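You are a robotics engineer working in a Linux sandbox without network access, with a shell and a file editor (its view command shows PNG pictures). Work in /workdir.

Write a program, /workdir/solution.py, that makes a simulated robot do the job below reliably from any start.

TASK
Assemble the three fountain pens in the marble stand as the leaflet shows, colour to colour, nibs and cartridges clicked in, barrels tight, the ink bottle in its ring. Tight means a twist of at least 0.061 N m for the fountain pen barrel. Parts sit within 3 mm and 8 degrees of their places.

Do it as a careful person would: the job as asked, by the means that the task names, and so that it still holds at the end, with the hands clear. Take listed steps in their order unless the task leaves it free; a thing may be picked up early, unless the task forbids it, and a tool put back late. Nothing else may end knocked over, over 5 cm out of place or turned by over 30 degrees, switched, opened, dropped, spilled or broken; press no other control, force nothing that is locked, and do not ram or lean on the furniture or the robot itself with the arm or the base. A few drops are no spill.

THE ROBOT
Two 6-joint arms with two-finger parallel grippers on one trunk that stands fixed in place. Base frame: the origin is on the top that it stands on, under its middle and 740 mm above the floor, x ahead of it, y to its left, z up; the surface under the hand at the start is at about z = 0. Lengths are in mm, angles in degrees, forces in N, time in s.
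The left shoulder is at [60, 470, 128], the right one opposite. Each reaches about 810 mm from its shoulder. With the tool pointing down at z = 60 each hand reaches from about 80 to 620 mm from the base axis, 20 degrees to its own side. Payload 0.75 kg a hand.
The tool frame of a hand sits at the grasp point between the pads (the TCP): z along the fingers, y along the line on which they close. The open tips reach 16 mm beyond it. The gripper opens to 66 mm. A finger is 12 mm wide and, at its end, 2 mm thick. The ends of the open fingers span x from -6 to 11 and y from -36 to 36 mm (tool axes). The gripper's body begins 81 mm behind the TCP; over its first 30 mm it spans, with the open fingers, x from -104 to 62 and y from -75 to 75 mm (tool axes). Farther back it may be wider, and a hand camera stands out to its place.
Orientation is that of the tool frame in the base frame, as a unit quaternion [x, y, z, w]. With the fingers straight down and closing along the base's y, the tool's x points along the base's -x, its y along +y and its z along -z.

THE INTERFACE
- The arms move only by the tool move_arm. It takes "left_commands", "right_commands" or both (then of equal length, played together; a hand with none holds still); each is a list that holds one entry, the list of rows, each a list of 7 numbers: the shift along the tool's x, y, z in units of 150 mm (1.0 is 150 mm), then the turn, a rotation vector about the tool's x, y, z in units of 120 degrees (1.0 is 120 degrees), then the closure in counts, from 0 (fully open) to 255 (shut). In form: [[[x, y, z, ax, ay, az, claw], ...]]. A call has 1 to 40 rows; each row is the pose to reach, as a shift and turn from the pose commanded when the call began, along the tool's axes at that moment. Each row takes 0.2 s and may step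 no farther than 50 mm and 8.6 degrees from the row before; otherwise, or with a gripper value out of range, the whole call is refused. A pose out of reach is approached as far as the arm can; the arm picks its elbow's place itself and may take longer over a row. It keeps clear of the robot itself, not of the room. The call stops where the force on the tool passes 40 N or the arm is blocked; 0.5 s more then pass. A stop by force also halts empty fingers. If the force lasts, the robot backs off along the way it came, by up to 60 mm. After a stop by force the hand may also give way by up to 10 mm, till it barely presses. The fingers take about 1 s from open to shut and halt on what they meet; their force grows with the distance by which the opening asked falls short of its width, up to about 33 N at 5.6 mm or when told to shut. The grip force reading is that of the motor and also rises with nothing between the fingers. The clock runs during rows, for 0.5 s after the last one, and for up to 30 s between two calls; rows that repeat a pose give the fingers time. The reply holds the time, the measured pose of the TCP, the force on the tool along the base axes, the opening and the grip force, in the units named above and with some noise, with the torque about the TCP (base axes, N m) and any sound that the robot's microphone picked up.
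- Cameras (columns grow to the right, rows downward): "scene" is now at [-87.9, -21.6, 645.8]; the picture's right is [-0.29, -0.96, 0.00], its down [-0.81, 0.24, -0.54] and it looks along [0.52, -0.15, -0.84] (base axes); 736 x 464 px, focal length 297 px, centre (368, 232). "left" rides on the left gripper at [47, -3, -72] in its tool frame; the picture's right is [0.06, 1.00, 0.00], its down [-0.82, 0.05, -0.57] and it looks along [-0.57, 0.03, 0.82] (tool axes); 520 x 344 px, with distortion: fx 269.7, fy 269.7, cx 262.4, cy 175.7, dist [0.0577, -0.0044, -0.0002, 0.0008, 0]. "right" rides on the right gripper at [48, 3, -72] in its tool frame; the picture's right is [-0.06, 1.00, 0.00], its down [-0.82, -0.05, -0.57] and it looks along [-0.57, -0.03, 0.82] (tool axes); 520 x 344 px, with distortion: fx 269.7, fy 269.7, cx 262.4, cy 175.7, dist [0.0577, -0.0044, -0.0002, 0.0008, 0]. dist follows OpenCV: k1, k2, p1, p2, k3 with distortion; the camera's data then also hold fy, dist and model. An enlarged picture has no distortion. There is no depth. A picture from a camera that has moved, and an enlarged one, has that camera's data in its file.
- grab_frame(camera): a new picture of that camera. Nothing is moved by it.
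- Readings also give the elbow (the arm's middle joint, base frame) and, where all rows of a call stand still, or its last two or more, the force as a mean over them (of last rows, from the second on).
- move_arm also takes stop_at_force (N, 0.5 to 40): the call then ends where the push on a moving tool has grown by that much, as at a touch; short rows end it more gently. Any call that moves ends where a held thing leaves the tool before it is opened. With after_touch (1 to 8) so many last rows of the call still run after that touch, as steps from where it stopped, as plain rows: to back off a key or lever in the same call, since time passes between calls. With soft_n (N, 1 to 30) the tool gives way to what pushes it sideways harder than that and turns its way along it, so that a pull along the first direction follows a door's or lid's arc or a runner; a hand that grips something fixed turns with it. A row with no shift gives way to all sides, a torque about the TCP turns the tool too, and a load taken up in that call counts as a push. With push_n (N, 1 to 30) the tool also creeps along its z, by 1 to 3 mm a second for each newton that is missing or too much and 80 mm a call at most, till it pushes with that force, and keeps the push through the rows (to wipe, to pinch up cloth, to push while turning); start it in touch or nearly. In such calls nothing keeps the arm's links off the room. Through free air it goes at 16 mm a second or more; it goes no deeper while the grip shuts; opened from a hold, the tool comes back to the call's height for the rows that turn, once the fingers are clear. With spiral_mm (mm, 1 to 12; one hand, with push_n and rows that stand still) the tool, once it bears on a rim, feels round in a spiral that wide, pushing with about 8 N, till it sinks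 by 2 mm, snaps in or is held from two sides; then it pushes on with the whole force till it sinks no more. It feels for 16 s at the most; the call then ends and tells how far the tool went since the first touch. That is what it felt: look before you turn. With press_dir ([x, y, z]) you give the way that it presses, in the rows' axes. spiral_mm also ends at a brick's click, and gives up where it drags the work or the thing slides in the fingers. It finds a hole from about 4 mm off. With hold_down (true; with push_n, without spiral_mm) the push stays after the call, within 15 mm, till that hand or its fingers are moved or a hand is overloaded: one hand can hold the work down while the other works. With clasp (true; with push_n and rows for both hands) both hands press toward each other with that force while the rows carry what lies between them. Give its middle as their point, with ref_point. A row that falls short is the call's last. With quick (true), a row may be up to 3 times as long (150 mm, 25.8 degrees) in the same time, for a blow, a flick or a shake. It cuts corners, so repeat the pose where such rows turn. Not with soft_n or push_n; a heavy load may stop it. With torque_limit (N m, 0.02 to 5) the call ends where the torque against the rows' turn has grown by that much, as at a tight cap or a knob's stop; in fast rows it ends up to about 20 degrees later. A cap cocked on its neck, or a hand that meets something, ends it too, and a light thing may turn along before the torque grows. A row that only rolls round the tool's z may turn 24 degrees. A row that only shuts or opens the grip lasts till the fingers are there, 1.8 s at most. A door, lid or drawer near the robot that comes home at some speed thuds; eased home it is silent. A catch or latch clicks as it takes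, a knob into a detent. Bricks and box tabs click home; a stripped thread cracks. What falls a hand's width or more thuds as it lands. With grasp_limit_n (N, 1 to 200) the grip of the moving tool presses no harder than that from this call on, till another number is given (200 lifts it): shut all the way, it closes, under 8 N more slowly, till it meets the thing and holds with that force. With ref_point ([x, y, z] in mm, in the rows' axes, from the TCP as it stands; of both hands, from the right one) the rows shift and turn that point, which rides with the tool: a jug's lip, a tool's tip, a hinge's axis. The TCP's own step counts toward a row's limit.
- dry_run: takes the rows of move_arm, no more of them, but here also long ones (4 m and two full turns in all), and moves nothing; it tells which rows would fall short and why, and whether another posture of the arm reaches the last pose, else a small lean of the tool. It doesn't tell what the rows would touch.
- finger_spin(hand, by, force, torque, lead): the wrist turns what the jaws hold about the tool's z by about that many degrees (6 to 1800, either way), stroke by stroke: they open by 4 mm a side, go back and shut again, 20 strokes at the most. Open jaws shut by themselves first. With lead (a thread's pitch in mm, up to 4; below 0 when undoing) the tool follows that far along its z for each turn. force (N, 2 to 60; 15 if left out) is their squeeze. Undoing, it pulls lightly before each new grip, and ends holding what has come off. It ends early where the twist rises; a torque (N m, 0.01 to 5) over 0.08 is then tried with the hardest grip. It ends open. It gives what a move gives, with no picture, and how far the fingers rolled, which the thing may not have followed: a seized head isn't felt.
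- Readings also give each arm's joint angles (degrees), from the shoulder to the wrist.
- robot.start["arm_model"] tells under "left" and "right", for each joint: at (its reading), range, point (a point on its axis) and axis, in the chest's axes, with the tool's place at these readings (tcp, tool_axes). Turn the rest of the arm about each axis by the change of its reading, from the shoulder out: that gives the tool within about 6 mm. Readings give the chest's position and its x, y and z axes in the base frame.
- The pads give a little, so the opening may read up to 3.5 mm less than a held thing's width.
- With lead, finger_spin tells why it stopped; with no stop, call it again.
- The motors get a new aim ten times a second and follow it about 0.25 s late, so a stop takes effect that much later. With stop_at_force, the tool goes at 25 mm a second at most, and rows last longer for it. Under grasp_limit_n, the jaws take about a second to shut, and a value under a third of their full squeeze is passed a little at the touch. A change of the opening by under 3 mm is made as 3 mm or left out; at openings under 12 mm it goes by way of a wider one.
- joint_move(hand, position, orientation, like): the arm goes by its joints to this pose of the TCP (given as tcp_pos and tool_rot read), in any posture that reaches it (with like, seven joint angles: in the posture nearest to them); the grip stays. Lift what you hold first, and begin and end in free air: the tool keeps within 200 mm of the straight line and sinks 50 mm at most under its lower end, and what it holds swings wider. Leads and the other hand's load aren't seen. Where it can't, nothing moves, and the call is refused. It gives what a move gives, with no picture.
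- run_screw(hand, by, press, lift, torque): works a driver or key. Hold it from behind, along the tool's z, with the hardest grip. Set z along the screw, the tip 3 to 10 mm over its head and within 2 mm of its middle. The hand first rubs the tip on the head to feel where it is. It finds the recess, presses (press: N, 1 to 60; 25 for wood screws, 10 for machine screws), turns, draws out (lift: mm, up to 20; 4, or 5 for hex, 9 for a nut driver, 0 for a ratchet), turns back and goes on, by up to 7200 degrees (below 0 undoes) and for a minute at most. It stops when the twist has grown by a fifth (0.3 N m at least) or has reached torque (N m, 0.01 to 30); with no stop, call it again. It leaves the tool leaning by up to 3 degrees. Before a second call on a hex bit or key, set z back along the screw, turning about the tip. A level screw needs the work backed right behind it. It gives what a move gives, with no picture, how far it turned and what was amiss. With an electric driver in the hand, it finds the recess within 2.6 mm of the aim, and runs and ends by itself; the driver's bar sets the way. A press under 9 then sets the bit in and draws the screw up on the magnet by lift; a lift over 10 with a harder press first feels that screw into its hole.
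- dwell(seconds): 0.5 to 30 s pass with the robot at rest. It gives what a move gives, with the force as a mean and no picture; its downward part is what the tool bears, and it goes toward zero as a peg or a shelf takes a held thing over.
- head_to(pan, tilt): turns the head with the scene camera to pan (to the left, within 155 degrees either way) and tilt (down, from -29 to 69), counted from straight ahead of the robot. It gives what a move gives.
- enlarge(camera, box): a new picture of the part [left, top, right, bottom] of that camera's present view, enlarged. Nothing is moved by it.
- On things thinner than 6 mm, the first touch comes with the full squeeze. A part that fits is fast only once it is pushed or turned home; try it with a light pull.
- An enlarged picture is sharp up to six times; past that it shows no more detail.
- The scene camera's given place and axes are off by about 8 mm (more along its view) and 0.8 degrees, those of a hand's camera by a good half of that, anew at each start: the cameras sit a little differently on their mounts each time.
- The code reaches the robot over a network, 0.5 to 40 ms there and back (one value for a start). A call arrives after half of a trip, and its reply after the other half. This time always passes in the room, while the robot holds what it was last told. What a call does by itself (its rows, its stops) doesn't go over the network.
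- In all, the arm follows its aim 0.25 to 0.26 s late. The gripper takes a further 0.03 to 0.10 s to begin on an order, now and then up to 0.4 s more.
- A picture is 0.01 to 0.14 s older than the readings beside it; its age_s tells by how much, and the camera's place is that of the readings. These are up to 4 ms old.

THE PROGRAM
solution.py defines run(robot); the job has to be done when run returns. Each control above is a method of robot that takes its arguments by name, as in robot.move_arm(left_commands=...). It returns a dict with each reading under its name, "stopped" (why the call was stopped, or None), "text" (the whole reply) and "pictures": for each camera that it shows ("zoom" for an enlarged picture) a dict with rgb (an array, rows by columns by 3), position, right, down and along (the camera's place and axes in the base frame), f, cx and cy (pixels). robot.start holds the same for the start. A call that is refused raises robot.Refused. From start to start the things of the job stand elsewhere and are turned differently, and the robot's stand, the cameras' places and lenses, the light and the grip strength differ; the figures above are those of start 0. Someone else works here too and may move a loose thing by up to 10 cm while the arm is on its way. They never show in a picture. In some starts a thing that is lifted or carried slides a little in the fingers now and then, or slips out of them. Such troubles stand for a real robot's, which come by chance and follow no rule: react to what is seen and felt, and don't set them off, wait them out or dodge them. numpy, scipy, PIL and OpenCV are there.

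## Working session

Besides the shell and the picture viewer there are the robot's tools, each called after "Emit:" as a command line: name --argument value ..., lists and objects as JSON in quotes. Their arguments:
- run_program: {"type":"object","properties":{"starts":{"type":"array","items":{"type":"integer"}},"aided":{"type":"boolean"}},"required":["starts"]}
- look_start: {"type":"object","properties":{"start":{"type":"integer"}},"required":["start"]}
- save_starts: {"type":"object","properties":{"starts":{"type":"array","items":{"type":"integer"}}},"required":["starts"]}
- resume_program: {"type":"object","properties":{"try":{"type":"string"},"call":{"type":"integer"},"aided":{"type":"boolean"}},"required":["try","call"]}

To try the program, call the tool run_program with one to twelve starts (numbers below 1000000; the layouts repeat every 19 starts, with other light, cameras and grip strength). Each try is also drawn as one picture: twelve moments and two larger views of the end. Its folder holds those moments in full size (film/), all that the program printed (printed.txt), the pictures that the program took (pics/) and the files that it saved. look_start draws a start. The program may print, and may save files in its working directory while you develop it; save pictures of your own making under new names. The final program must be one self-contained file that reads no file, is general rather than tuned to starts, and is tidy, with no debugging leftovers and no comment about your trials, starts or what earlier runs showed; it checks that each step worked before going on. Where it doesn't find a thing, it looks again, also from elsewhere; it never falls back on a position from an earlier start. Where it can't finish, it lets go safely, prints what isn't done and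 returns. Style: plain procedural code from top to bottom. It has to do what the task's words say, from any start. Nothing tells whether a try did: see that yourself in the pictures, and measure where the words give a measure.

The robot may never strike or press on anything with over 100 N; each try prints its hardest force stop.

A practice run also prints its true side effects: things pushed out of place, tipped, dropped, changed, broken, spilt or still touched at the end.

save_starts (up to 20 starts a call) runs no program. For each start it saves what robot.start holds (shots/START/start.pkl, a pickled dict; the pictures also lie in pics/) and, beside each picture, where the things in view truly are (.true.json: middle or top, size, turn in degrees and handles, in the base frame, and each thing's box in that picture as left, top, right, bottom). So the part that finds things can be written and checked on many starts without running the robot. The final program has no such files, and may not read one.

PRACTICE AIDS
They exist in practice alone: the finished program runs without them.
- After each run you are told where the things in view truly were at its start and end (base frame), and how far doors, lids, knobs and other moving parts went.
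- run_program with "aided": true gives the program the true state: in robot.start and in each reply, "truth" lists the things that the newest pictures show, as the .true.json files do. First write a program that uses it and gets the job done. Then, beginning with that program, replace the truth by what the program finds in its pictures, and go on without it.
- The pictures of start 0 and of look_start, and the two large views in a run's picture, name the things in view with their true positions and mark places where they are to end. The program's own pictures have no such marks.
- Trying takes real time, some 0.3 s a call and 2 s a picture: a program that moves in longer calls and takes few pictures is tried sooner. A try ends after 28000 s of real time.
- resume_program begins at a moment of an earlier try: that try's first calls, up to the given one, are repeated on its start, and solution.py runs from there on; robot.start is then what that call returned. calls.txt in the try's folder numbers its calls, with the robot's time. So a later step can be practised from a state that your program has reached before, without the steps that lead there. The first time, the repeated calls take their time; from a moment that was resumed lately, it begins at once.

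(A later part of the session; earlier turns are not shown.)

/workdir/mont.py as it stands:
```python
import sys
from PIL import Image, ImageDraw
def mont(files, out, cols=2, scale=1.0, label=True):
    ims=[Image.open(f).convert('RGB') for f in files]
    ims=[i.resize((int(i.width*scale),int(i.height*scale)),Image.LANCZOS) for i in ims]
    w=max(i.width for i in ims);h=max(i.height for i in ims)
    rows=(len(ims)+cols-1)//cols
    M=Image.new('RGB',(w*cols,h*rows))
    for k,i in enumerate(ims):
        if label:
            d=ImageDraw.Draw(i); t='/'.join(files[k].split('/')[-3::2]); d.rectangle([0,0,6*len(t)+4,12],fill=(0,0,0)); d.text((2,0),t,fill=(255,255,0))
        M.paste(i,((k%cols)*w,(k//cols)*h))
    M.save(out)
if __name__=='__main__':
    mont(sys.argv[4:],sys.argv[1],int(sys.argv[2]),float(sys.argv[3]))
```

View /workdir/tmp/a.png

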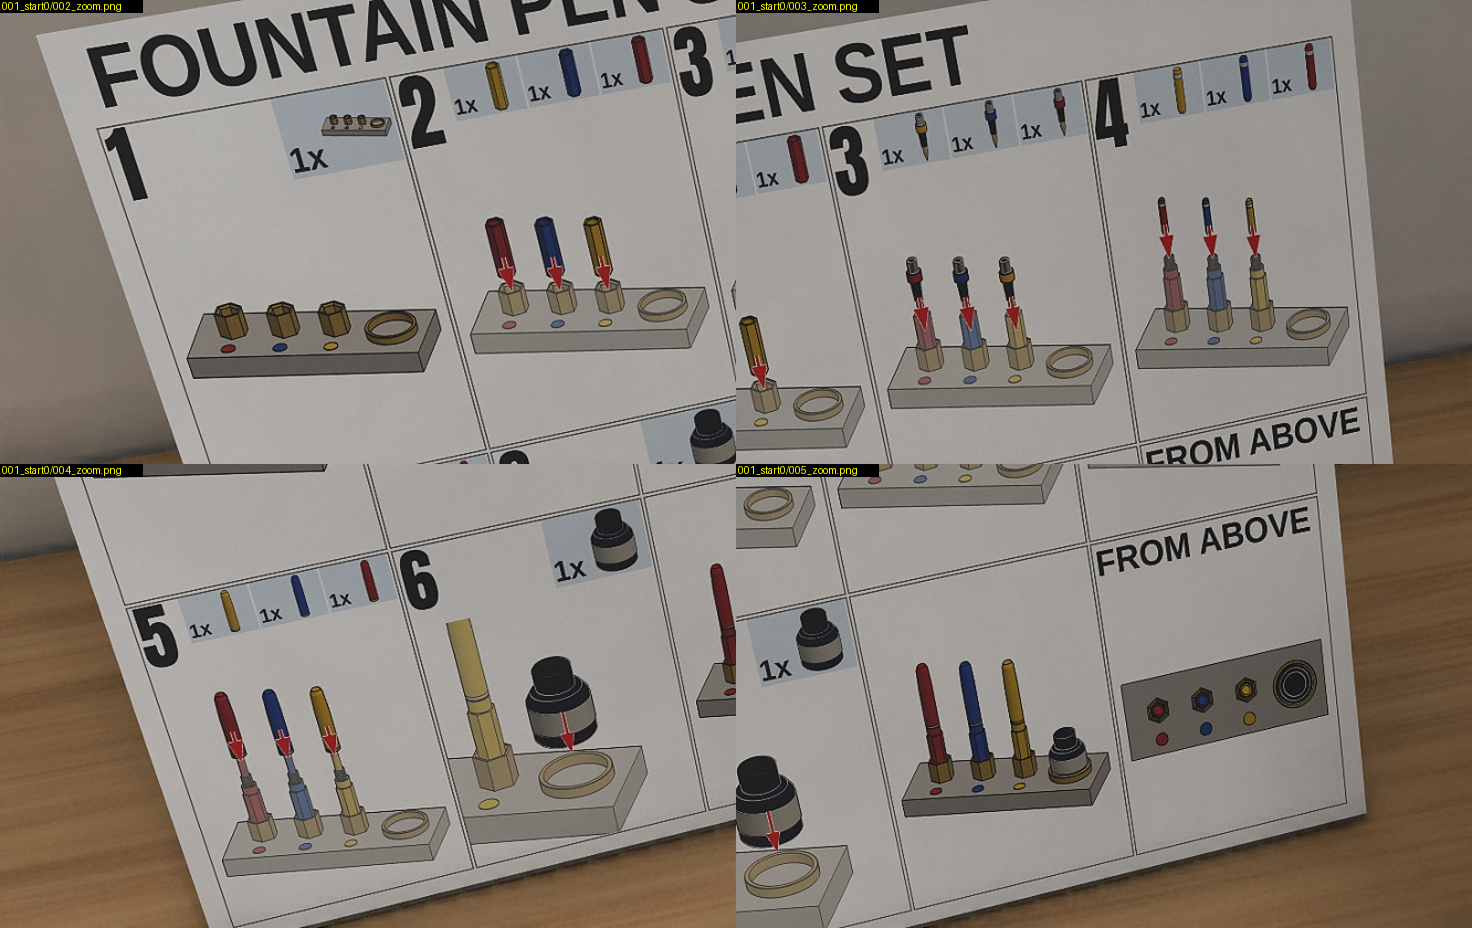

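View /workdir/tmp/b.png

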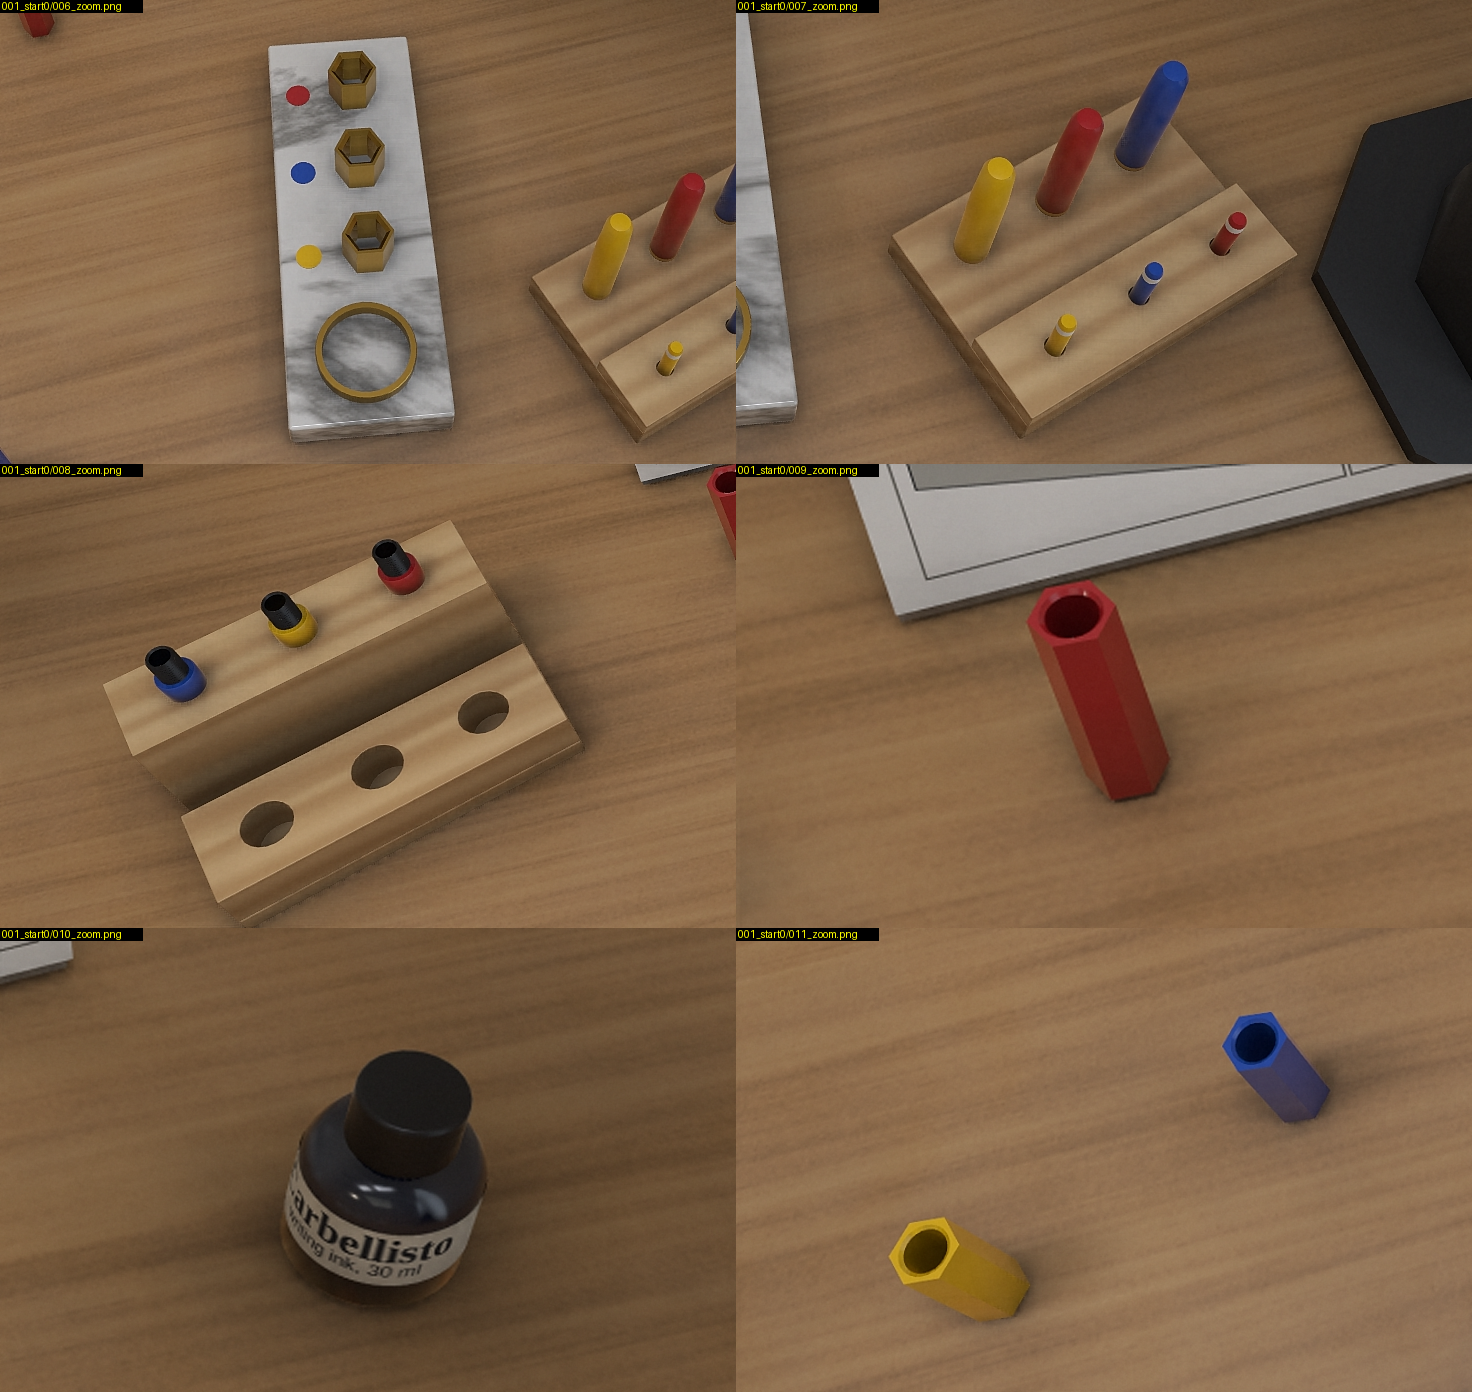

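```bash
cd /workdir; python3 mont.py tmp/a.png 2 1 shots/{1,2,3,4,5,6}/pics/000_scene.png;  python3 mont.py tmp/b.png 2 1 shots/{7,8,9,10,11,12}/pics/000_scene.png; python3 mont.py tmp/c.png 2 1 shots/{13,14,15,16,17,18}/pics/000_scene.png
python3 - <<'EOF'
import json,pickle
for s in range(19):
    T=json.load(open(f'shots/{s}/pics/000_scene.true.json'))['things']
    st=pickle.load(open(f'shots/{s}/start.pkl','rb'))
    p=st['pictures']['scene']
    print(s,'cam',p['position'],round(p['f']),st['head pan, tilt'],'L',st['left_tcp_pos'],'R',st['right_tcp_pos'],'sh',st['arm_model']['left']['point'][1],st['chest position'])
    d={}
    for t in T: d.setdefault(t['name'],[]).append(t)
    for n,v in d.items():
        if any(k in n for k in('pen','ink','nib')): print('    ',n[-9:],[int(x) for x in v[0]['size']],' '.join('(%d,%d,%d|%d)'%(*t['centre'],t['yaw']) for t in v))
EOF
```

```text
0 cam [-87.9 -21.6 645.8] 297 [-16.7, 57.4] L [395.7, 469.4, 203.5] R [285.8, -305.1, 321.7] sh [60.0, 470.0, 0.0] [0.1, 0.0, 128.0]
     pen stand [236, 84, 48] (226,-106,24|169)
     n pen cap [16, 19, 58] (418,46,29|-61) (136,99,29|-67) (102,194,29|-6)
     nk bottle [44, 44, 53] (392,-366,27|-49)
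     b section [16, 16, 64] (404,181,44|109) (374,266,44|109) (389,224,44|109)
     cartridge [7, 7, 38] (119,-323,37|105) (107,-279,37|105) (96,-236,37|105)
     en barrel [16, 16, 77] (163,-265,57|105) (174,-308,57|105) (151,-221,57|105)
1 cam [-86.6  -9.2 644.5] 293 [-7.2, 58.4] L [395.4, 471.0, 237.9] R [259.4, -373.0, 242.7] sh [60.0, 470.0, 0.0] [-0.1, 0.1, 128.0]
     pen stand [236, 84, 48] (294,-30,24|-89)
     n pen cap [16, 19, 58] (152,173,29|-117) (168,-119,29|-53) (83,0,29|92)
     nk bottle [44, 44, 53] (430,-2,27|-28)
     b section [16, 16, 64] (323,185,44|80) (339,274,44|80) (331,229,44|80)
     cartridge [7, 7, 38] (86,-274,37|85) (90,-229,37|85)
     en barrel [16, 16, 77] (147,-235,57|85) (143,-280,57|85) (151,-190,57|85)
2 cam [-87.3 -10.6 644.2] 359 [-8.3, 58.7] L [395.1, 471.1, 202.9] R [318.0, -374.0, 341.0] sh [60.0, 470.0, 0.0] [-0.0, 0.1, 128.2]
     pen stand [236, 84, 48] (157,-54,24|-90)
     n pen cap [16, 19, 58] (306,256,29|126) (262,6,29|84) (305,-33,29|-174)
     nk bottle [44, 44, 53] (342,-94,27|-5)
     b section [16, 16, 64] (298,91,44|84) (308,181,44|84) (303,136,44|84)
     cartridge [7, 7, 38] (173,-345,37|113) (155,-304,37|113) (138,-262,37|113)
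     en barrel [16, 16, 77] (208,-282,57|113) (225,-323,57|113) (191,-240,57|113)
3 cam [-90.3  -5.7 640.6] 354 [-4.7, 61.5] L [396.0, 469.5, 256.7] R [394.5, -409.6, 262.6] sh [60.0, 470.0, 0.0] [-0.0, 0.0, 128.0]
     pen stand [236, 84, 48] (317,-51,24|116)
     n pen cap [16, 19, 58] (126,-17,29|93) (107,-77,29|-153) (197,18,29|-129)
     nk bottle [44, 44, 53] (363,-310,27|50)
     b section [16, 16, 64] (183,155,44|96) (174,245,44|96) (179,200,44|96)
     cartridge [7, 7, 38] (225,-310,37|90) (225,-265,37|90) (225,-220,37|90)
     en barrel [16, 16, 77] (282,-265,57|90) (282,-310,57|90) (282,-220,57|90)
4 cam [-83.7   3.5 647.1] 336 [2.7, 56.4] L [288.0, -3.2, 216.7] R [311.1, -279.4, 301.6] sh [60.0, 470.0, 0.0] [0.2, -0.0, 128.0]
     pen stand [236, 84, 48] (249,-50,24|-76)
     n pen cap [16, 19, 58] (420,187,29|98) (374,-113,29|140) (327,163,29|-118)
     nk bottle [44, 44, 53] (82,-39,27|-5)
     b section [16, 16, 64] (184,138,44|85) (193,228,44|85) (188,183,44|85)
     cartridge [7, 7, 38] (266,-309,37|74) (278,-265,37|74) (290,-222,37|74)
     en barrel [16, 16, 77] (333,-281,57|74) (321,-324,57|74) (345,-238,57|74)
     ib holder [144, 100, 54] (159,186,27|-95)
5 cam [-81.3  -6.2 650.1] 344 [-4.5, 54.3] L [396.5, 471.0, 257.4] R [289.3, -365.9, 261.2] sh [60.0, 470.0, 0.0] [-0.1, -0.0, 128.0]
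     pen stand [236, 84, 48] (302,-43,24|148)
     n pen cap [16, 19, 58] (107,-26,29|-50) (131,69,29|30) (388,142,29|-58)
     nk bottle [44, 44, 53] (318,-198,27|5)
     b section [16, 16, 64] (283,126,44|96) (273,216,44|96) (278,171,44|96)
     cartridge [7, 7, 38] (141,-322,37|98) (135,-278,37|98) (128,-233,37|98)
     en barrel [16, 16, 77] (191,-269,57|98) (197,-314,57|98) (184,-225,57|98)
6 cam [-95.8  -3.8 635.9] 360 [-3.4, 65.5] L [395.0, 469.9, 203.2] R [359.5, -380.8, 313.6] sh [60.0, 470.0, 0.0] [0.1, -0.1, 128.1]
     pen stand [236, 84, 48] (320,-11,24|26)
     n pen cap [16, 19, 58] (93,-14,29|170) (167,142,29|51) (104,174,29|157)
     nk bottle [44, 44, 53] (216,-159,27|-53)
     b section [16, 16, 64] (363,172,44|70) (393,257,44|70) (378,214,44|70)
     cartridge [7, 7, 38] (224,-359,37|100) (216,-315,37|100) (209,-270,37|100)
     en barrel [16, 16, 77] (272,-305,57|100) (280,-349,57|100) (265,-261,57|100)
7 cam [-75.1  -7.  658.1] 295 [-4.7, 48.7] L [350.3, 37.8, 218.0] R [313.2, -277.0, 289.4] sh [60.0, 470.0, 0.0] [-0.0, -0.0, 127.9]
     pen stand [236, 84, 48] (250,0,24|-100)
     n pen cap [16, 19, 58] (361,302,29|-108) (338,5,29|-27) (349,174,29|-178)
     nk bottle [44, 44, 53] (364,-107,27|-169)
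     b section [16, 16, 64] (254,198,44|74) (278,284,44|74) (266,241,44|74)
     cartridge [7, 7, 38] (241,-276,37|84) (245,-231,37|84)
     en barrel [16, 16, 77] (302,-238,57|84) (297,-282,57|84) (307,-193,57|84)
     n leaflet [420, 193, 265] (586,26,133|-89)
     ib holder [144, 100, 54] (237,249,27|-106)
8 cam [-88.  -11.9 643.6] 329 [-9.3, 59.1] L [395.0, 469.4, 202.9] R [347.2, -472.9, 314.8] sh [60.0, 470.0, 0.0] [-0.0, 0.1, 127.9]
     pen stand [236, 84, 48] (200,41,24|-175)
     n pen cap [16, 19, 58] (156,-115,29|96) (330,142,29|47) (254,-96,29|135)
     nk bottle [44, 44, 53] (384,-103,27|16)
     b section [16, 16, 64] (257,152,44|99) (243,241,44|99) (250,196,44|99)
     cartridge [7, 7, 38] (328,-289,37|125) (302,-252,37|125) (276,-216,37|125)
     en barrel [16, 16, 77] (348,-220,57|125) (374,-256,57|125) (322,-183,57|125)
9 cam [-89.3   8.5 641.8] 378 [6.9, 60.5] L [347.2, 60.2, 217.7] R [335.1, -249.3, 272.1] sh [60.0, 470.0, 0.0] [-0.0, 0.1, 128.1]
     pen stand [236, 84, 48] (308,-1,24|-179)
     n pen cap [16, 19, 58] (416,278,29|144) (394,-100,29|-80) (366,73,29|-4)
     nk bottle [44, 44, 53] (129,-71,27|171)
     b section [16, 16, 64] (189,159,44|110) (159,243,44|110) (174,201,44|110)
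     cartridge [7, 7, 38] (282,-235,37|106) (269,-192,37|106) (257,-149,37|106)
     en barrel [16, 16, 77] (324,-177,57|106) (336,-220,57|106) (312,-133,57|106)
     ib holder [144, 100, 54] (146,191,27|-70)
10 cam [-77.5  -6.1 654.7] 354 [-4.3, 50.9] L [286.8, 19.3, 217.8] R [275.1, -222.5, 330.3] sh [60.0, 470.0, 0.0] [0.0, 0.1, 127.9]
     pen stand [236, 84, 48] (310,-4,24|-2)
     n pen cap [16, 19, 58] (347,164,29|56) (176,-79,29|-22) (251,-132,29|53)
     nk bottle [44, 44, 53] (311,-398,27|84)
     b section [16, 16, 64] (227,165,44|76) (249,252,44|76) (238,209,44|76)
     cartridge [7, 7, 38] (332,-214,37|76) (343,-170,37|76) (353,-127,37|76)
     en barrel [16, 16, 77] (398,-184,57|76) (387,-228,57|76) (409,-140,57|76)
     ib holder [144, 100, 54] (209,216,27|-104)
11 cam [-96.6  -5.7 635.3] 376 [-5.1, 66.1] L [395.4, 470.0, 203.4] R [365.1, -380.3, 307.2] sh [60.0, 470.0, 0.0] [-0.1, 0.1, 127.8]
     pen stand [236, 84, 48] (256,-27,24|174)
     n pen cap [16, 19, 58] (220,-150,29|-180) (65,97,29|-160) (368,-133,29|-156)
     nk bottle [44, 44, 53] (366,149,27|146)
     b section [16, 16, 64] (245,92,44|70) (275,177,44|70) (260,135,44|70)
     cartridge [7, 7, 38] (206,-399,37|80) (214,-355,37|80) (222,-311,37|80)
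     en barrel [16, 16, 77] (270,-365,57|80) (262,-409,57|80) (278,-321,57|80)
12 cam [-83.7 -19.2 649.7] 290 [-14.1, 54.5] L [396.5, 471.0, 284.7] R [257.4, -387.5, 289.1] sh [60.0, 470.0, 0.0] [0.2, 0.1, 128.2]
     pen stand [236, 84, 48] (286,-131,24|0)
     n pen cap [16, 19, 58] (417,45,29|-170) (362,247,29|-23) (302,-25,29|-165)
     nk bottle [44, 44, 53] (334,78,27|-155)
     b section [16, 16, 64] (231,67,44|88) (235,157,44|88) (233,112,44|88)
     cartridge [7, 7, 38] (124,-306,37|60)
     en barrel [16, 16, 77] (196,-295,57|60) (173,-334,57|60) (218,-256,57|60)
13 cam [-9.180e+01 -1.000e-01  6.391e+02] 330 [-0.1, 62.7] L [395.3, 470.8, 203.2] R [259.4, -395.7, 341.1] sh [60.0, 470.0, 0.0] [0.0, 0.0, 128.1]
     pen stand [236, 84, 48] (28,-204,24|-81)
     n pen cap [16, 19, 58] (505,180,29|24) (281,-127,29|-62) (255,25,29|-19)
     nk bottle [44, 44, 53] (269,-39,27|45)
     b section [16, 16, 64] (267,175,44|77) (287,263,44|77) (277,219,44|77)
     cartridge [7, 7, 38] (269,-318,37|103) (258,-274,37|103) (248,-230,37|103)
     en barrel [16, 16, 77] (314,-261,57|103) (324,-305,57|103) (303,-217,57|103)
14 cam [-91.1  -3.3 639.7] 350 [-2.7, 62.2] L [395.1, 469.7, 203.1] R [371.2, -455.0, 321.2] sh [60.0, 470.0, 0.0] [-0.0, 0.0, 128.0]
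     pen stand [236, 84, 48] (190,-10,24|21)
     n pen cap [16, 19, 58] (172,265,29|-178) (306,356,29|78) (112,165,29|-62)
     nk bottle [44, 44, 53] (365,-297,27|157)
     b section [16, 16, 64] (327,159,44|77) (348,246,44|77) (338,203,44|77)
     cartridge [7, 7, 38] (143,-260,37|110) (127,-218,37|110) (112,-176,37|110)
     en barrel [16, 16, 77] (181,-198,57|110) (196,-240,57|110) (165,-156,57|110)
15 cam [-80.6   7.6 651.1] 372 [5.4, 53.5] L [287.5, 20.6, 217.7] R [314.1, -275.4, 335.3] sh [60.0, 470.0, 0.0] [0.0, -0.2, 128.2]
     pen stand [236, 84, 48] (251,15,24|-87)
     n pen cap [16, 19, 58] (186,258,29|16) (362,346,29|-79) (337,119,29|76)
     nk bottle [44, 44, 53] (379,40,27|33)
     b section [16, 16, 64] (375,190,44|91) (373,280,44|91) (374,235,44|91)
     cartridge [7, 7, 38] (288,-308,37|98) (282,-263,37|98) (275,-218,37|98)
     en barrel [16, 16, 77] (338,-255,57|98) (344,-300,57|98) (332,-210,57|98)
     ib holder [144, 100, 54] (344,234,27|-89)
     n leaflet [420, 193, 265] (580,15,133|-92)
16 cam [-90.1  -5.9 640.8] 305 [-4.8, 61.4] L [351.5, 30.8, 217.9] R [322.9, -407.4, 270.9] sh [60.0, 470.0, 0.0] [-0.1, -0.0, 128.0]
     pen stand [236, 84, 48] (181,20,24|-122)
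     n pen cap [16, 19, 58] (81,253,29|-112) (307,44,29|143) (392,144,29|-38)
     nk bottle [44, 44, 53] (396,-117,27|42)
     b section [16, 16, 64] (277,236,44|95) (270,326,44|95) (274,281,44|95)
     cartridge [7, 7, 38] (284,-314,37|124) (258,-277,37|124) (233,-240,37|124)
     en barrel [16, 16, 77] (306,-245,57|124) (331,-282,57|124) (280,-208,57|124)
     n leaflet [420, 193, 265] (594,17,133|-98)
17 cam [-100.3    2.3  632.4] 282 [2.3, 68.8] L [288.6, -0.7, 216.5] R [310.6, -482.2, 250.1] sh [60.0, 470.0, 0.0] [-0.1, 0.1, 128.1]
     pen stand [236, 84, 48] (273,-28,24|-86)
     n pen cap [16, 19, 58] (366,125,29|-40) (142,-68,29|151) (85,-81,29|59)
     nk bottle [44, 44, 53] (75,-197,27|-33)
     b section [16, 16, 64] (259,162,44|105) (236,249,44|105) (248,205,44|105)
     en barrel [16, 16, 77] (291,-259,57|89) (290,-304,57|89) (292,-214,57|89)
     ib holder [144, 100, 54] (219,198,27|-75)
     n leaflet [420, 193, 265] (553,6,133|-98)
18 cam [-84.1   5.7 646.8] 320 [4.4, 56.7] L [395.6, 469.5, 203.7] R [320.6, -269.1, 303.7] sh [60.0, 470.0, 0.0] [0.1, -0.0, 127.9]
     pen stand [236, 84, 48] (275,-26,24|-86)
     n pen cap [16, 19, 58] (220,325,29|-63) (94,-52,29|180) (378,2,29|-44)
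     nk bottle [44, 44, 53] (388,-113,27|1)
     b section [16, 16, 64] (122,135,44|56) (173,209,44|56) (148,172,44|56)
     cartridge [7, 7, 38] (294,-284,37|65) (313,-243,37|65) (333,-202,37|65)
     en barrel [16, 16, 77] (365,-267,57|65) (346,-308,57|65) (384,-227,57|65)
```

View /workdir/tmp/a.png

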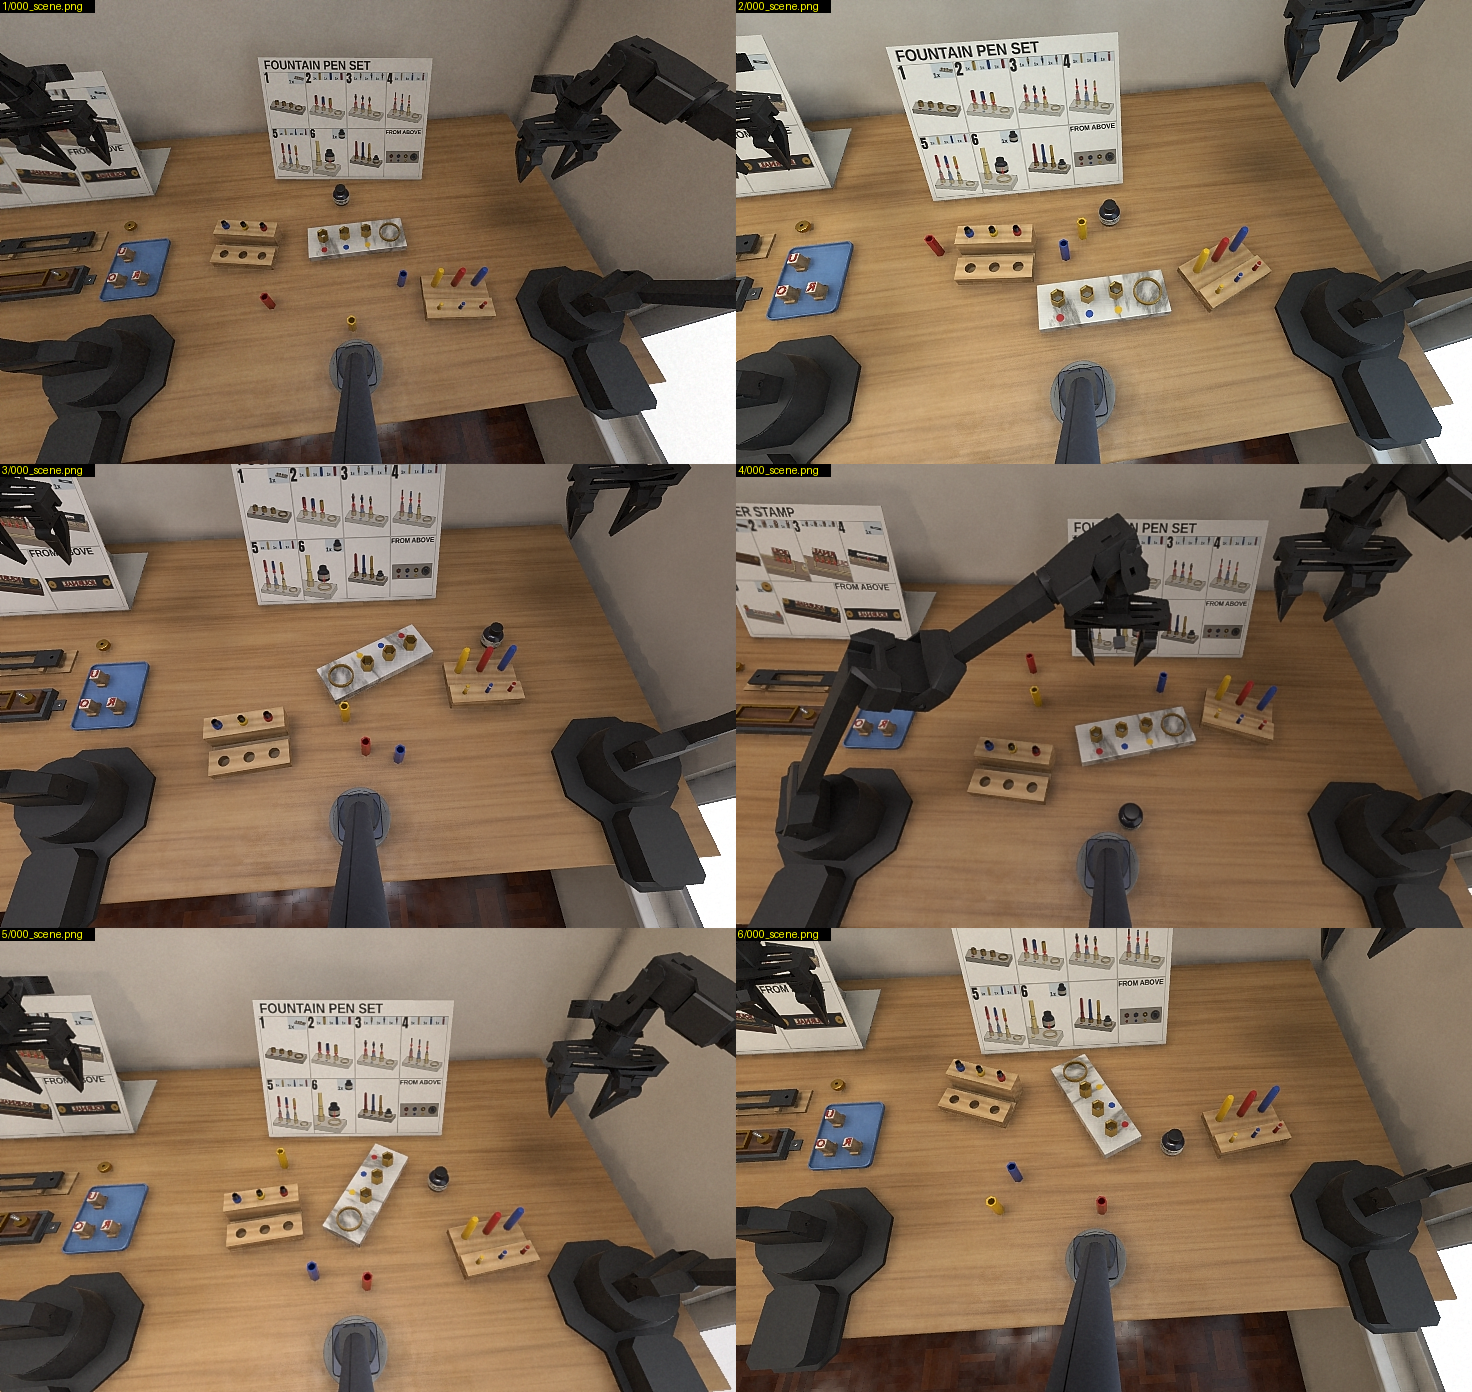

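View /workdir/tmp/b.png

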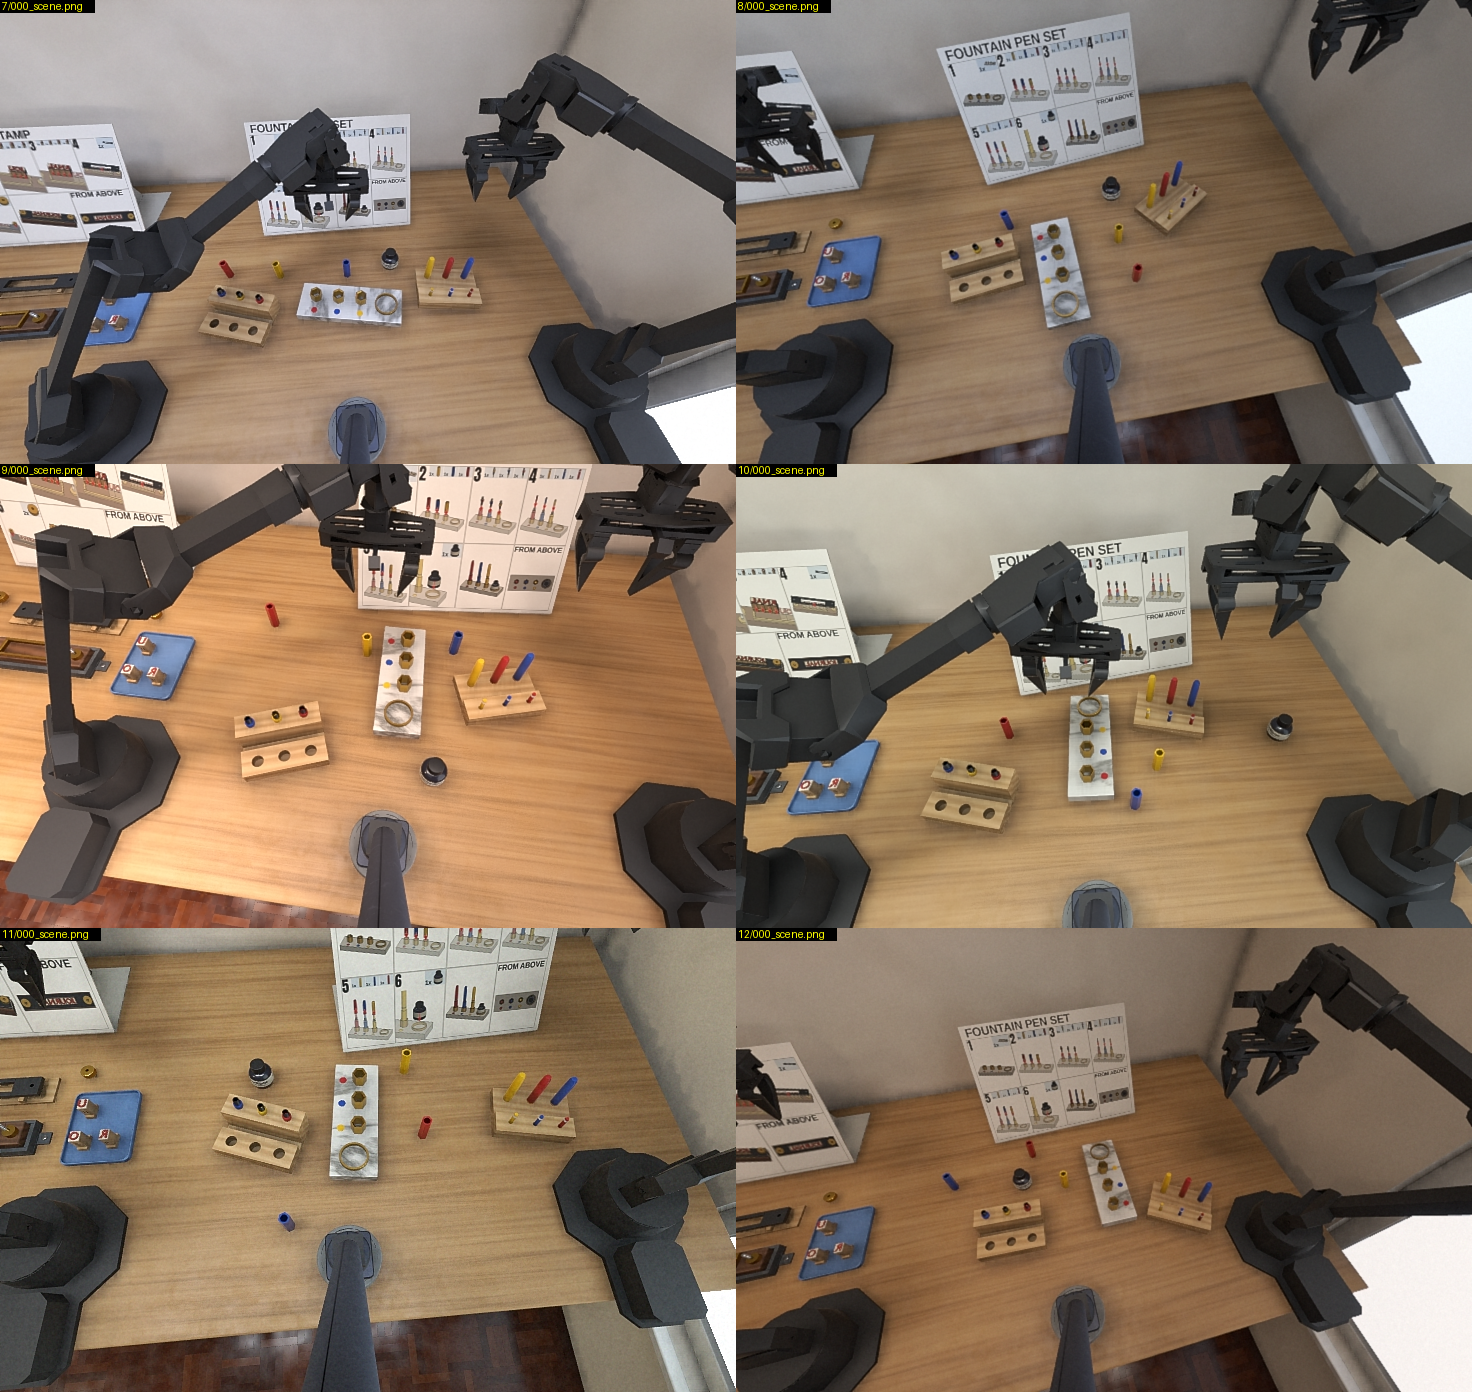

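View /workdir/tmp/c.png

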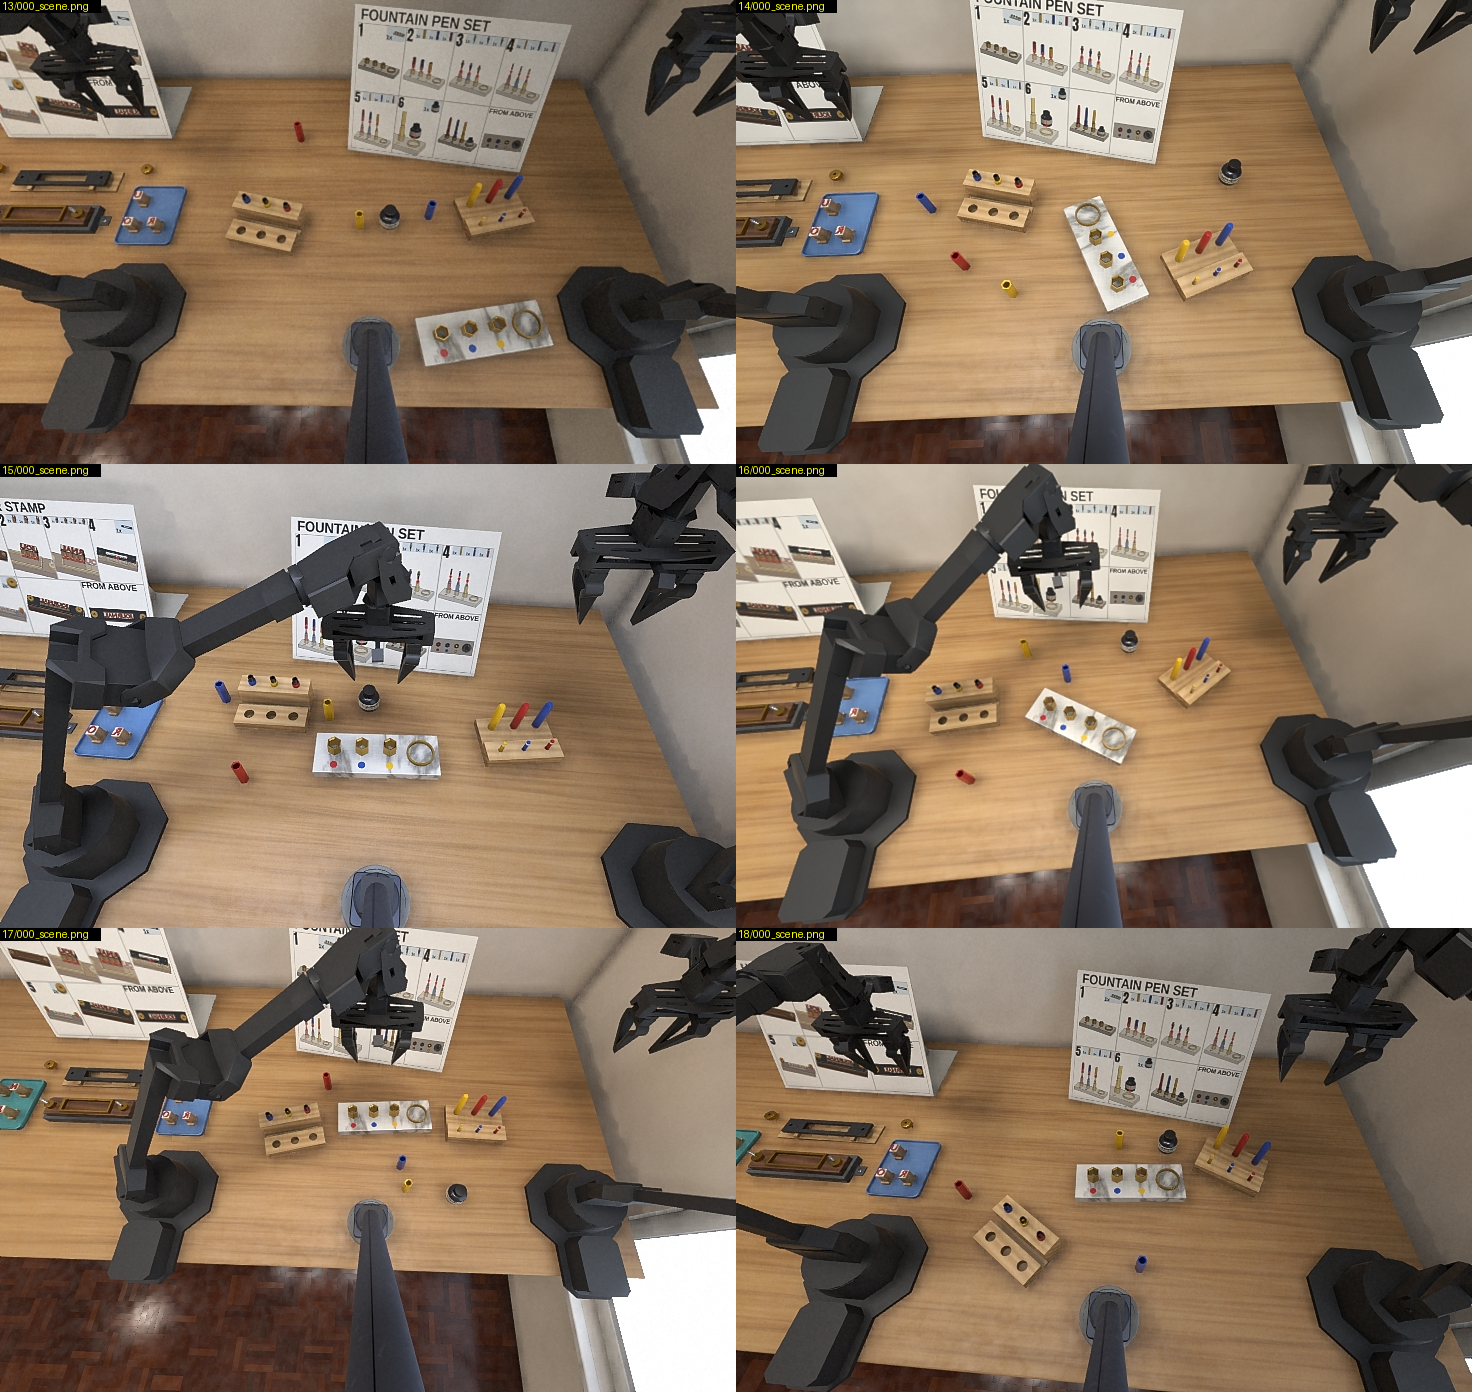

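```bash
cd /workdir; cat > solution.py <<'EOF'
import numpy as np, time, pickle
from scipy.spatial.transform import Rotation as Rot
np.set_printoptions(precision=2, suppress=True, linewidth=200)
LOG=[]
def run(robot):
    S={'r':robot.start}
    def pose(h): return np.array(S['r'][h+'_tcp_pos']), Rot.from_quat(S['r'][h+'_tool_rot']).as_matrix()
    def call(name,**k):
        t=time.time(); r=getattr(robot,name)(**k)
        if 'left_tcp_pos' in r: S['r']=r
        LOG.append((name,k,{a:b for a,b in r.items() if a!='pictures'},time.time()-t, list(r.get('pictures',{}).keys())))
        return r
    def shift(h,d,w,claw=0,hold=0,**k):
        p,R=pose(h); d=R.T@np.array(d,float); w=R.T@np.array(w,float)
        n=int(max(1,np.ceil(np.linalg.norm(d)/30),np.ceil(np.linalg.norm(w)/8)))
        rows=[[*(d*(i+1)/n/150),*(w*(i+1)/n/120),claw] for i in range(n)]
        rows+= [rows[-1]]*hold
        return call('move_arm',**{h+'_commands':[[[float(x) for x in r] for r in rows]]},**k)
    def down(yaw): return Rot.from_euler('z',yaw,degrees=True).as_matrix()@np.diag([-1.,1,-1])
    def goto(h,P,Rd,it=4):
        for i in range(it):
            p,R=pose(h)
            r=shift(h,P-p,Rot.from_matrix(Rd@R.T).as_rotvec(degrees=True))
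            p,R=pose(h)
            print(' it',i,'err',p-P,Rot.from_matrix(R@Rd.T).as_rotvec(degrees=True),r[h+'_force'],r['clock'],round(LOG[-1][3],2),LOG[-1][4])
    h='right'
    goto(h,np.array([260,-110,120.]),down(0),6)
    print(S['r']['text'])
    call('grab_frame',camera=h); print(LOG[-1][3], LOG[-1][2].keys())
    call('enlarge',camera=h,box=[130,0,390,172]); print(LOG[-1][3], LOG[-1][2].keys())
    for ax in range(3):
        for sg in (1,-1):
            out=[]
            for i in range(8):
                d=np.zeros(3); d[ax]=sg
                p0,R0=pose(h); r=shift(h,d,[0,0,0]); p,R=pose(h)
                print(ax,sg,p-p0,Rot.from_matrix(R@R0.T).as_rotvec(degrees=True),r[h+'_force'],r[h+'_joint angles'])
    for i in range(4):
        r=call('dwell',seconds=2); print(pose(h)[0],r[h+'_force'])
    for yaw in (0,45,90,135):
        goto(h,np.array([260,-110,100.]),down(yaw),3)
        call('grab_frame',camera=h)
    call('grab_frame',camera='scene')
    pickle.dump(LOG,open('log.pkl','wb'))
EOF
```

```text
(no output)
```

Emit:
run_program --starts '[0]'

```text
start 0: the program ran to its end; ended at 65 s after 77 calls; force stops 0; side effects: none; picture: runs/003_start0/film.png
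truly, at the start (base frame, mm): marble pen stand middle [226.0, -106.0, 24.0], turned 169.0 degrees; fountain pen cap middle [418.0, 46.0, 29.0], turned -61.0 degrees; fountain pen cap middle [136.0, 99.0, 29.0], turned -67.0 degrees; fountain pen cap middle [102.0, 194.0, 29.0], turned -6.0 degrees; ink bottle middle [392.0, -366.0, 27.0], turned -49.0 degrees; nib section middle [404.0, 181.0, 44.0], turned 109.0 degrees; ink cartridge middle [119.0, -323.0, 37.0], turned 105.0 degrees; fountain pen barrel middle [163.0, -265.0, 57.0], turned 105.0 degrees; nib section middle [374.0, 266.0, 44.0], turned 109.0 degrees; ink cartridge middle [107.0, -279.0, 37.0], turned 105.0 degrees; fountain pen barrel middle [174.0, -308.0, 57.0], turned 105.0 degrees; nib section middle [389.0, 224.0, 44.0], turned 109.0 degrees; ink cartridge middle [96.0, -236.0, 37.0], turned 105.0 degrees; fountain pen barrel middle [151.0, -221.0, 57.0], turned 105.0 degrees; letter block middle [313.0, 515.0, 21.0], turned -90.0 degrees; thumb nut middle [405.0, 540.0, 7.0], turned 90.0 degrees
truly, at the end (base frame, mm): marble pen stand middle [226.0, -106.0, 24.0], turned 169.0 degrees; fountain pen cap middle [418.0, 46.0, 29.0], turned -61.0 degrees; fountain pen cap middle [136.0, 99.0, 29.0], turned -67.0 degrees; fountain pen cap middle [102.0, 194.0, 29.0], turned -6.0 degrees; ink bottle middle [392.0, -366.0, 27.0], turned -49.0 degrees; nib section middle [404.0, 181.0, 44.0], turned 109.0 degrees; ink cartridge middle [119.0, -323.0, 37.0], turned 105.0 degrees; fountain pen barrel middle [163.0, -265.0, 57.0], turned 105.0 degrees; nib section middle [374.0, 266.0, 44.0], turned 109.0 degrees; ink cartridge middle [107.0, -279.0, 37.0], turned 105.0 degrees; fountain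 pen barrel middle [174.0, -308.0, 57.0], turned 105.0 degrees; nib section middle [389.0, 224.0, 44.0], turned 109.0 degrees; ink cartridge middle [96.0, -236.0, 37.0], turned 105.0 degrees; fountain pen barrel middle [151.0, -221.0, 57.0], turned 105.0 degrees; letter block middle [313.0, 515.0, 21.0], turned -90.0 degrees; thumb nut middle [405.0, 540.0, 7.0], turned 90.0 degrees
0.  -0.2  0.4] [0. 0. 0.] [2.7, 6.9, -3.1] [61.2, 13.4, 0.0, 94.1, 0.0, 73.1, 61.1]
2 1 [-0.1 -0.3  0. ] [-0.11 -0.    0.  ] [2.1, 3.8, -4.0] [61.2, 13.4, 0.0, 94.1, -0.1, 73.2, 61.1]
2 1 [-0.4 -0.6  0.3] [-0.11  0.11 -0.  ] [1.5, 4.3, -4.8] [61.2, 13.4, 0.0, 94.1, -0.1, 73.4, 61.1]
2 1 [-0.2 -1.   0.2] [-0.23  0.11 -0.  ] [1.1, 1.0, -7.2] [61.2, 13.4, 0.0, 94.1, -0.1, 73.7, 61.1]
2 1 [-0.2  0.1  0.8] [0. 0. 0.] [0.3, 1.5, -6.3] [61.2, 13.4, 0.0, 93.9, -0.1, 73.9, 61.1]
2 1 [ 0.2 -0.2  1.1] [0. 0. 0.] [0.7, 2.5, -5.9] [61.2, 13.3, 0.0, 93.8, -0.1, 74.1, 61.1]
2 1 [-0.2  0.   0.8] [0. 0. 0.] [1.0, 1.5, -6.1] [61.2, 13.2, 0.0, 93.8, -0.1, 74.2, 61.1]
2 -1 [0.1 0.1 0.3] [0. 0. 0.] [1.8, 3.6, -4.1] [61.2, 13.2, 0.0, 93.7, -0.1, 74.2, 61.1]
2 -1 [0.3 0.2 0.3] [ 0.   -0.11  0.  ] [3.6, 7.5, -2.8] [61.2, 13.2, 0.0, 93.7, -0.1, 74.2, 61.1]
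2 -1 [0.2 0.3 0.2] [ 0.23  0.   -0.  ] [3.6, 8.0, -1.4] [61.2, 13.1, 0.0, 93.7, -0.1, 74.1, 61.1]
2 -1 [0.4 0.7 0.1] [ 0.23 -0.11  0.  ] [5.1, 9.2, -0.5] [61.2, 13.1, 0.0, 93.7, -0.1, 73.8, 61.1]
2 -1 [0.2 0.5 0. ] [ 0.23 -0.11  0.  ] [3.0, 7.8, 1.0] [61.2, 13.1, 0.0, 93.7, -0.1, 73.6, 61.1]
2 -1 [ 0.2  0.1 -0.4] [0. 0. 0.] [4.5, 7.6, 0.9] [61.2, 13.1, 0.0, 93.9, -0.1, 73.4, 61.0]
2 -1 [ 0.1  0.2 -0.1] [ 0.   -0.11  0.  ] [3.7, 9.4, 1.2] [61.2, 13.1, 0.0, 93.9, -0.1, 73.3, 61.0]
2 -1 [ 0.2  0.3 -0.3] [0.11 0.   0.  ] [3.7, 8.3, 1.6] [61.2, 13.1, 0.0, 94.0, -0.1, 73.1, 61.0]
[ 258.8 -109.3  119.1] [3.1, 6.9, 2.2]
[ 258.7 -109.4  118.8] [3.5, 5.4, 0.3]
[ 258.7 -109.6  118.8] [2.5, 4.6, 0.7]
[ 258.7 -109.7  118.8] [2.2, 4.5, 0.1]
 it 0 err [-0.6  1.5  8. ] [ 0.57 -0.46  0.23] [0.8, 1.1, 4.3] 53.2 0.31 []
 it 1 err [ 1.  -0.3  0.1] [ 0.23 -0.34  0.  ] [0.3, 1.0, 4.3] 53.9 0.19 []
 it 2 err [ 0.7 -0.7 -2.2] [0.   0.34 0.11] [-1.8, -2.1, 0.6] 54.7 0.19 []
 it 0 err [ 0.3 -2.  -3.4] [-0.6   0.25 -0.69] [-0.5, -1.2, -0.2] 56.5 0.39 []
 it 1 err [-1.2 -1.1 -3.3] [-0.6   0.25 -0.08] [-0.1, -3.1, -2.5] 57.2 0.19 []
 it 2 err [-1.1 -0.7 -3.1] [-0.39  0.34  0.18] [-1.7, -2.5, -3.5] 58.0 0.18 []
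 it 0 err [-0.2  1.6 -1.7] [0.08 0.08 0.16] [-0.2, 1.6, -4.4] 59.8 0.38 []
 it 1 err [-0.2  1.4  0.2] [ 0.32 -0.    0.16] [2.6, 7.0, -4.0] 60.5 0.18 []
 it 2 err [0.1 0.5 0.7] [ 0.16 -0.    0.08] [2.3, 4.4, -3.6] 61.2 0.18 []
 it 0 err [ 1.7 -1.1  1.2] [-0.09 -0.21 -0.28] [2.8, 5.5, -2.9] 63.0 0.39 []
 it 1 err [ 0.9 -1.   1.1] [-0.09 -0.21 -0.18] [3.0, 3.8, -1.9] 63.8 0.27 []
 it 2 err [ 0.3 -0.3  1.3] [0.   0.   0.23] [-0.9, -0.7, -0.6] 64.5 0.2 []
```

```bash
cd /workdir; cat runs/002*/printed.txt; ls runs/002*/ runs/002*/pics | head -40
```

```text
cat: 'runs/002*/printed.txt': No such file or directory
ls: cannot access 'runs/002*/': No such file or directory
ls: cannot access 'runs/002*/pics': No such file or directory
```

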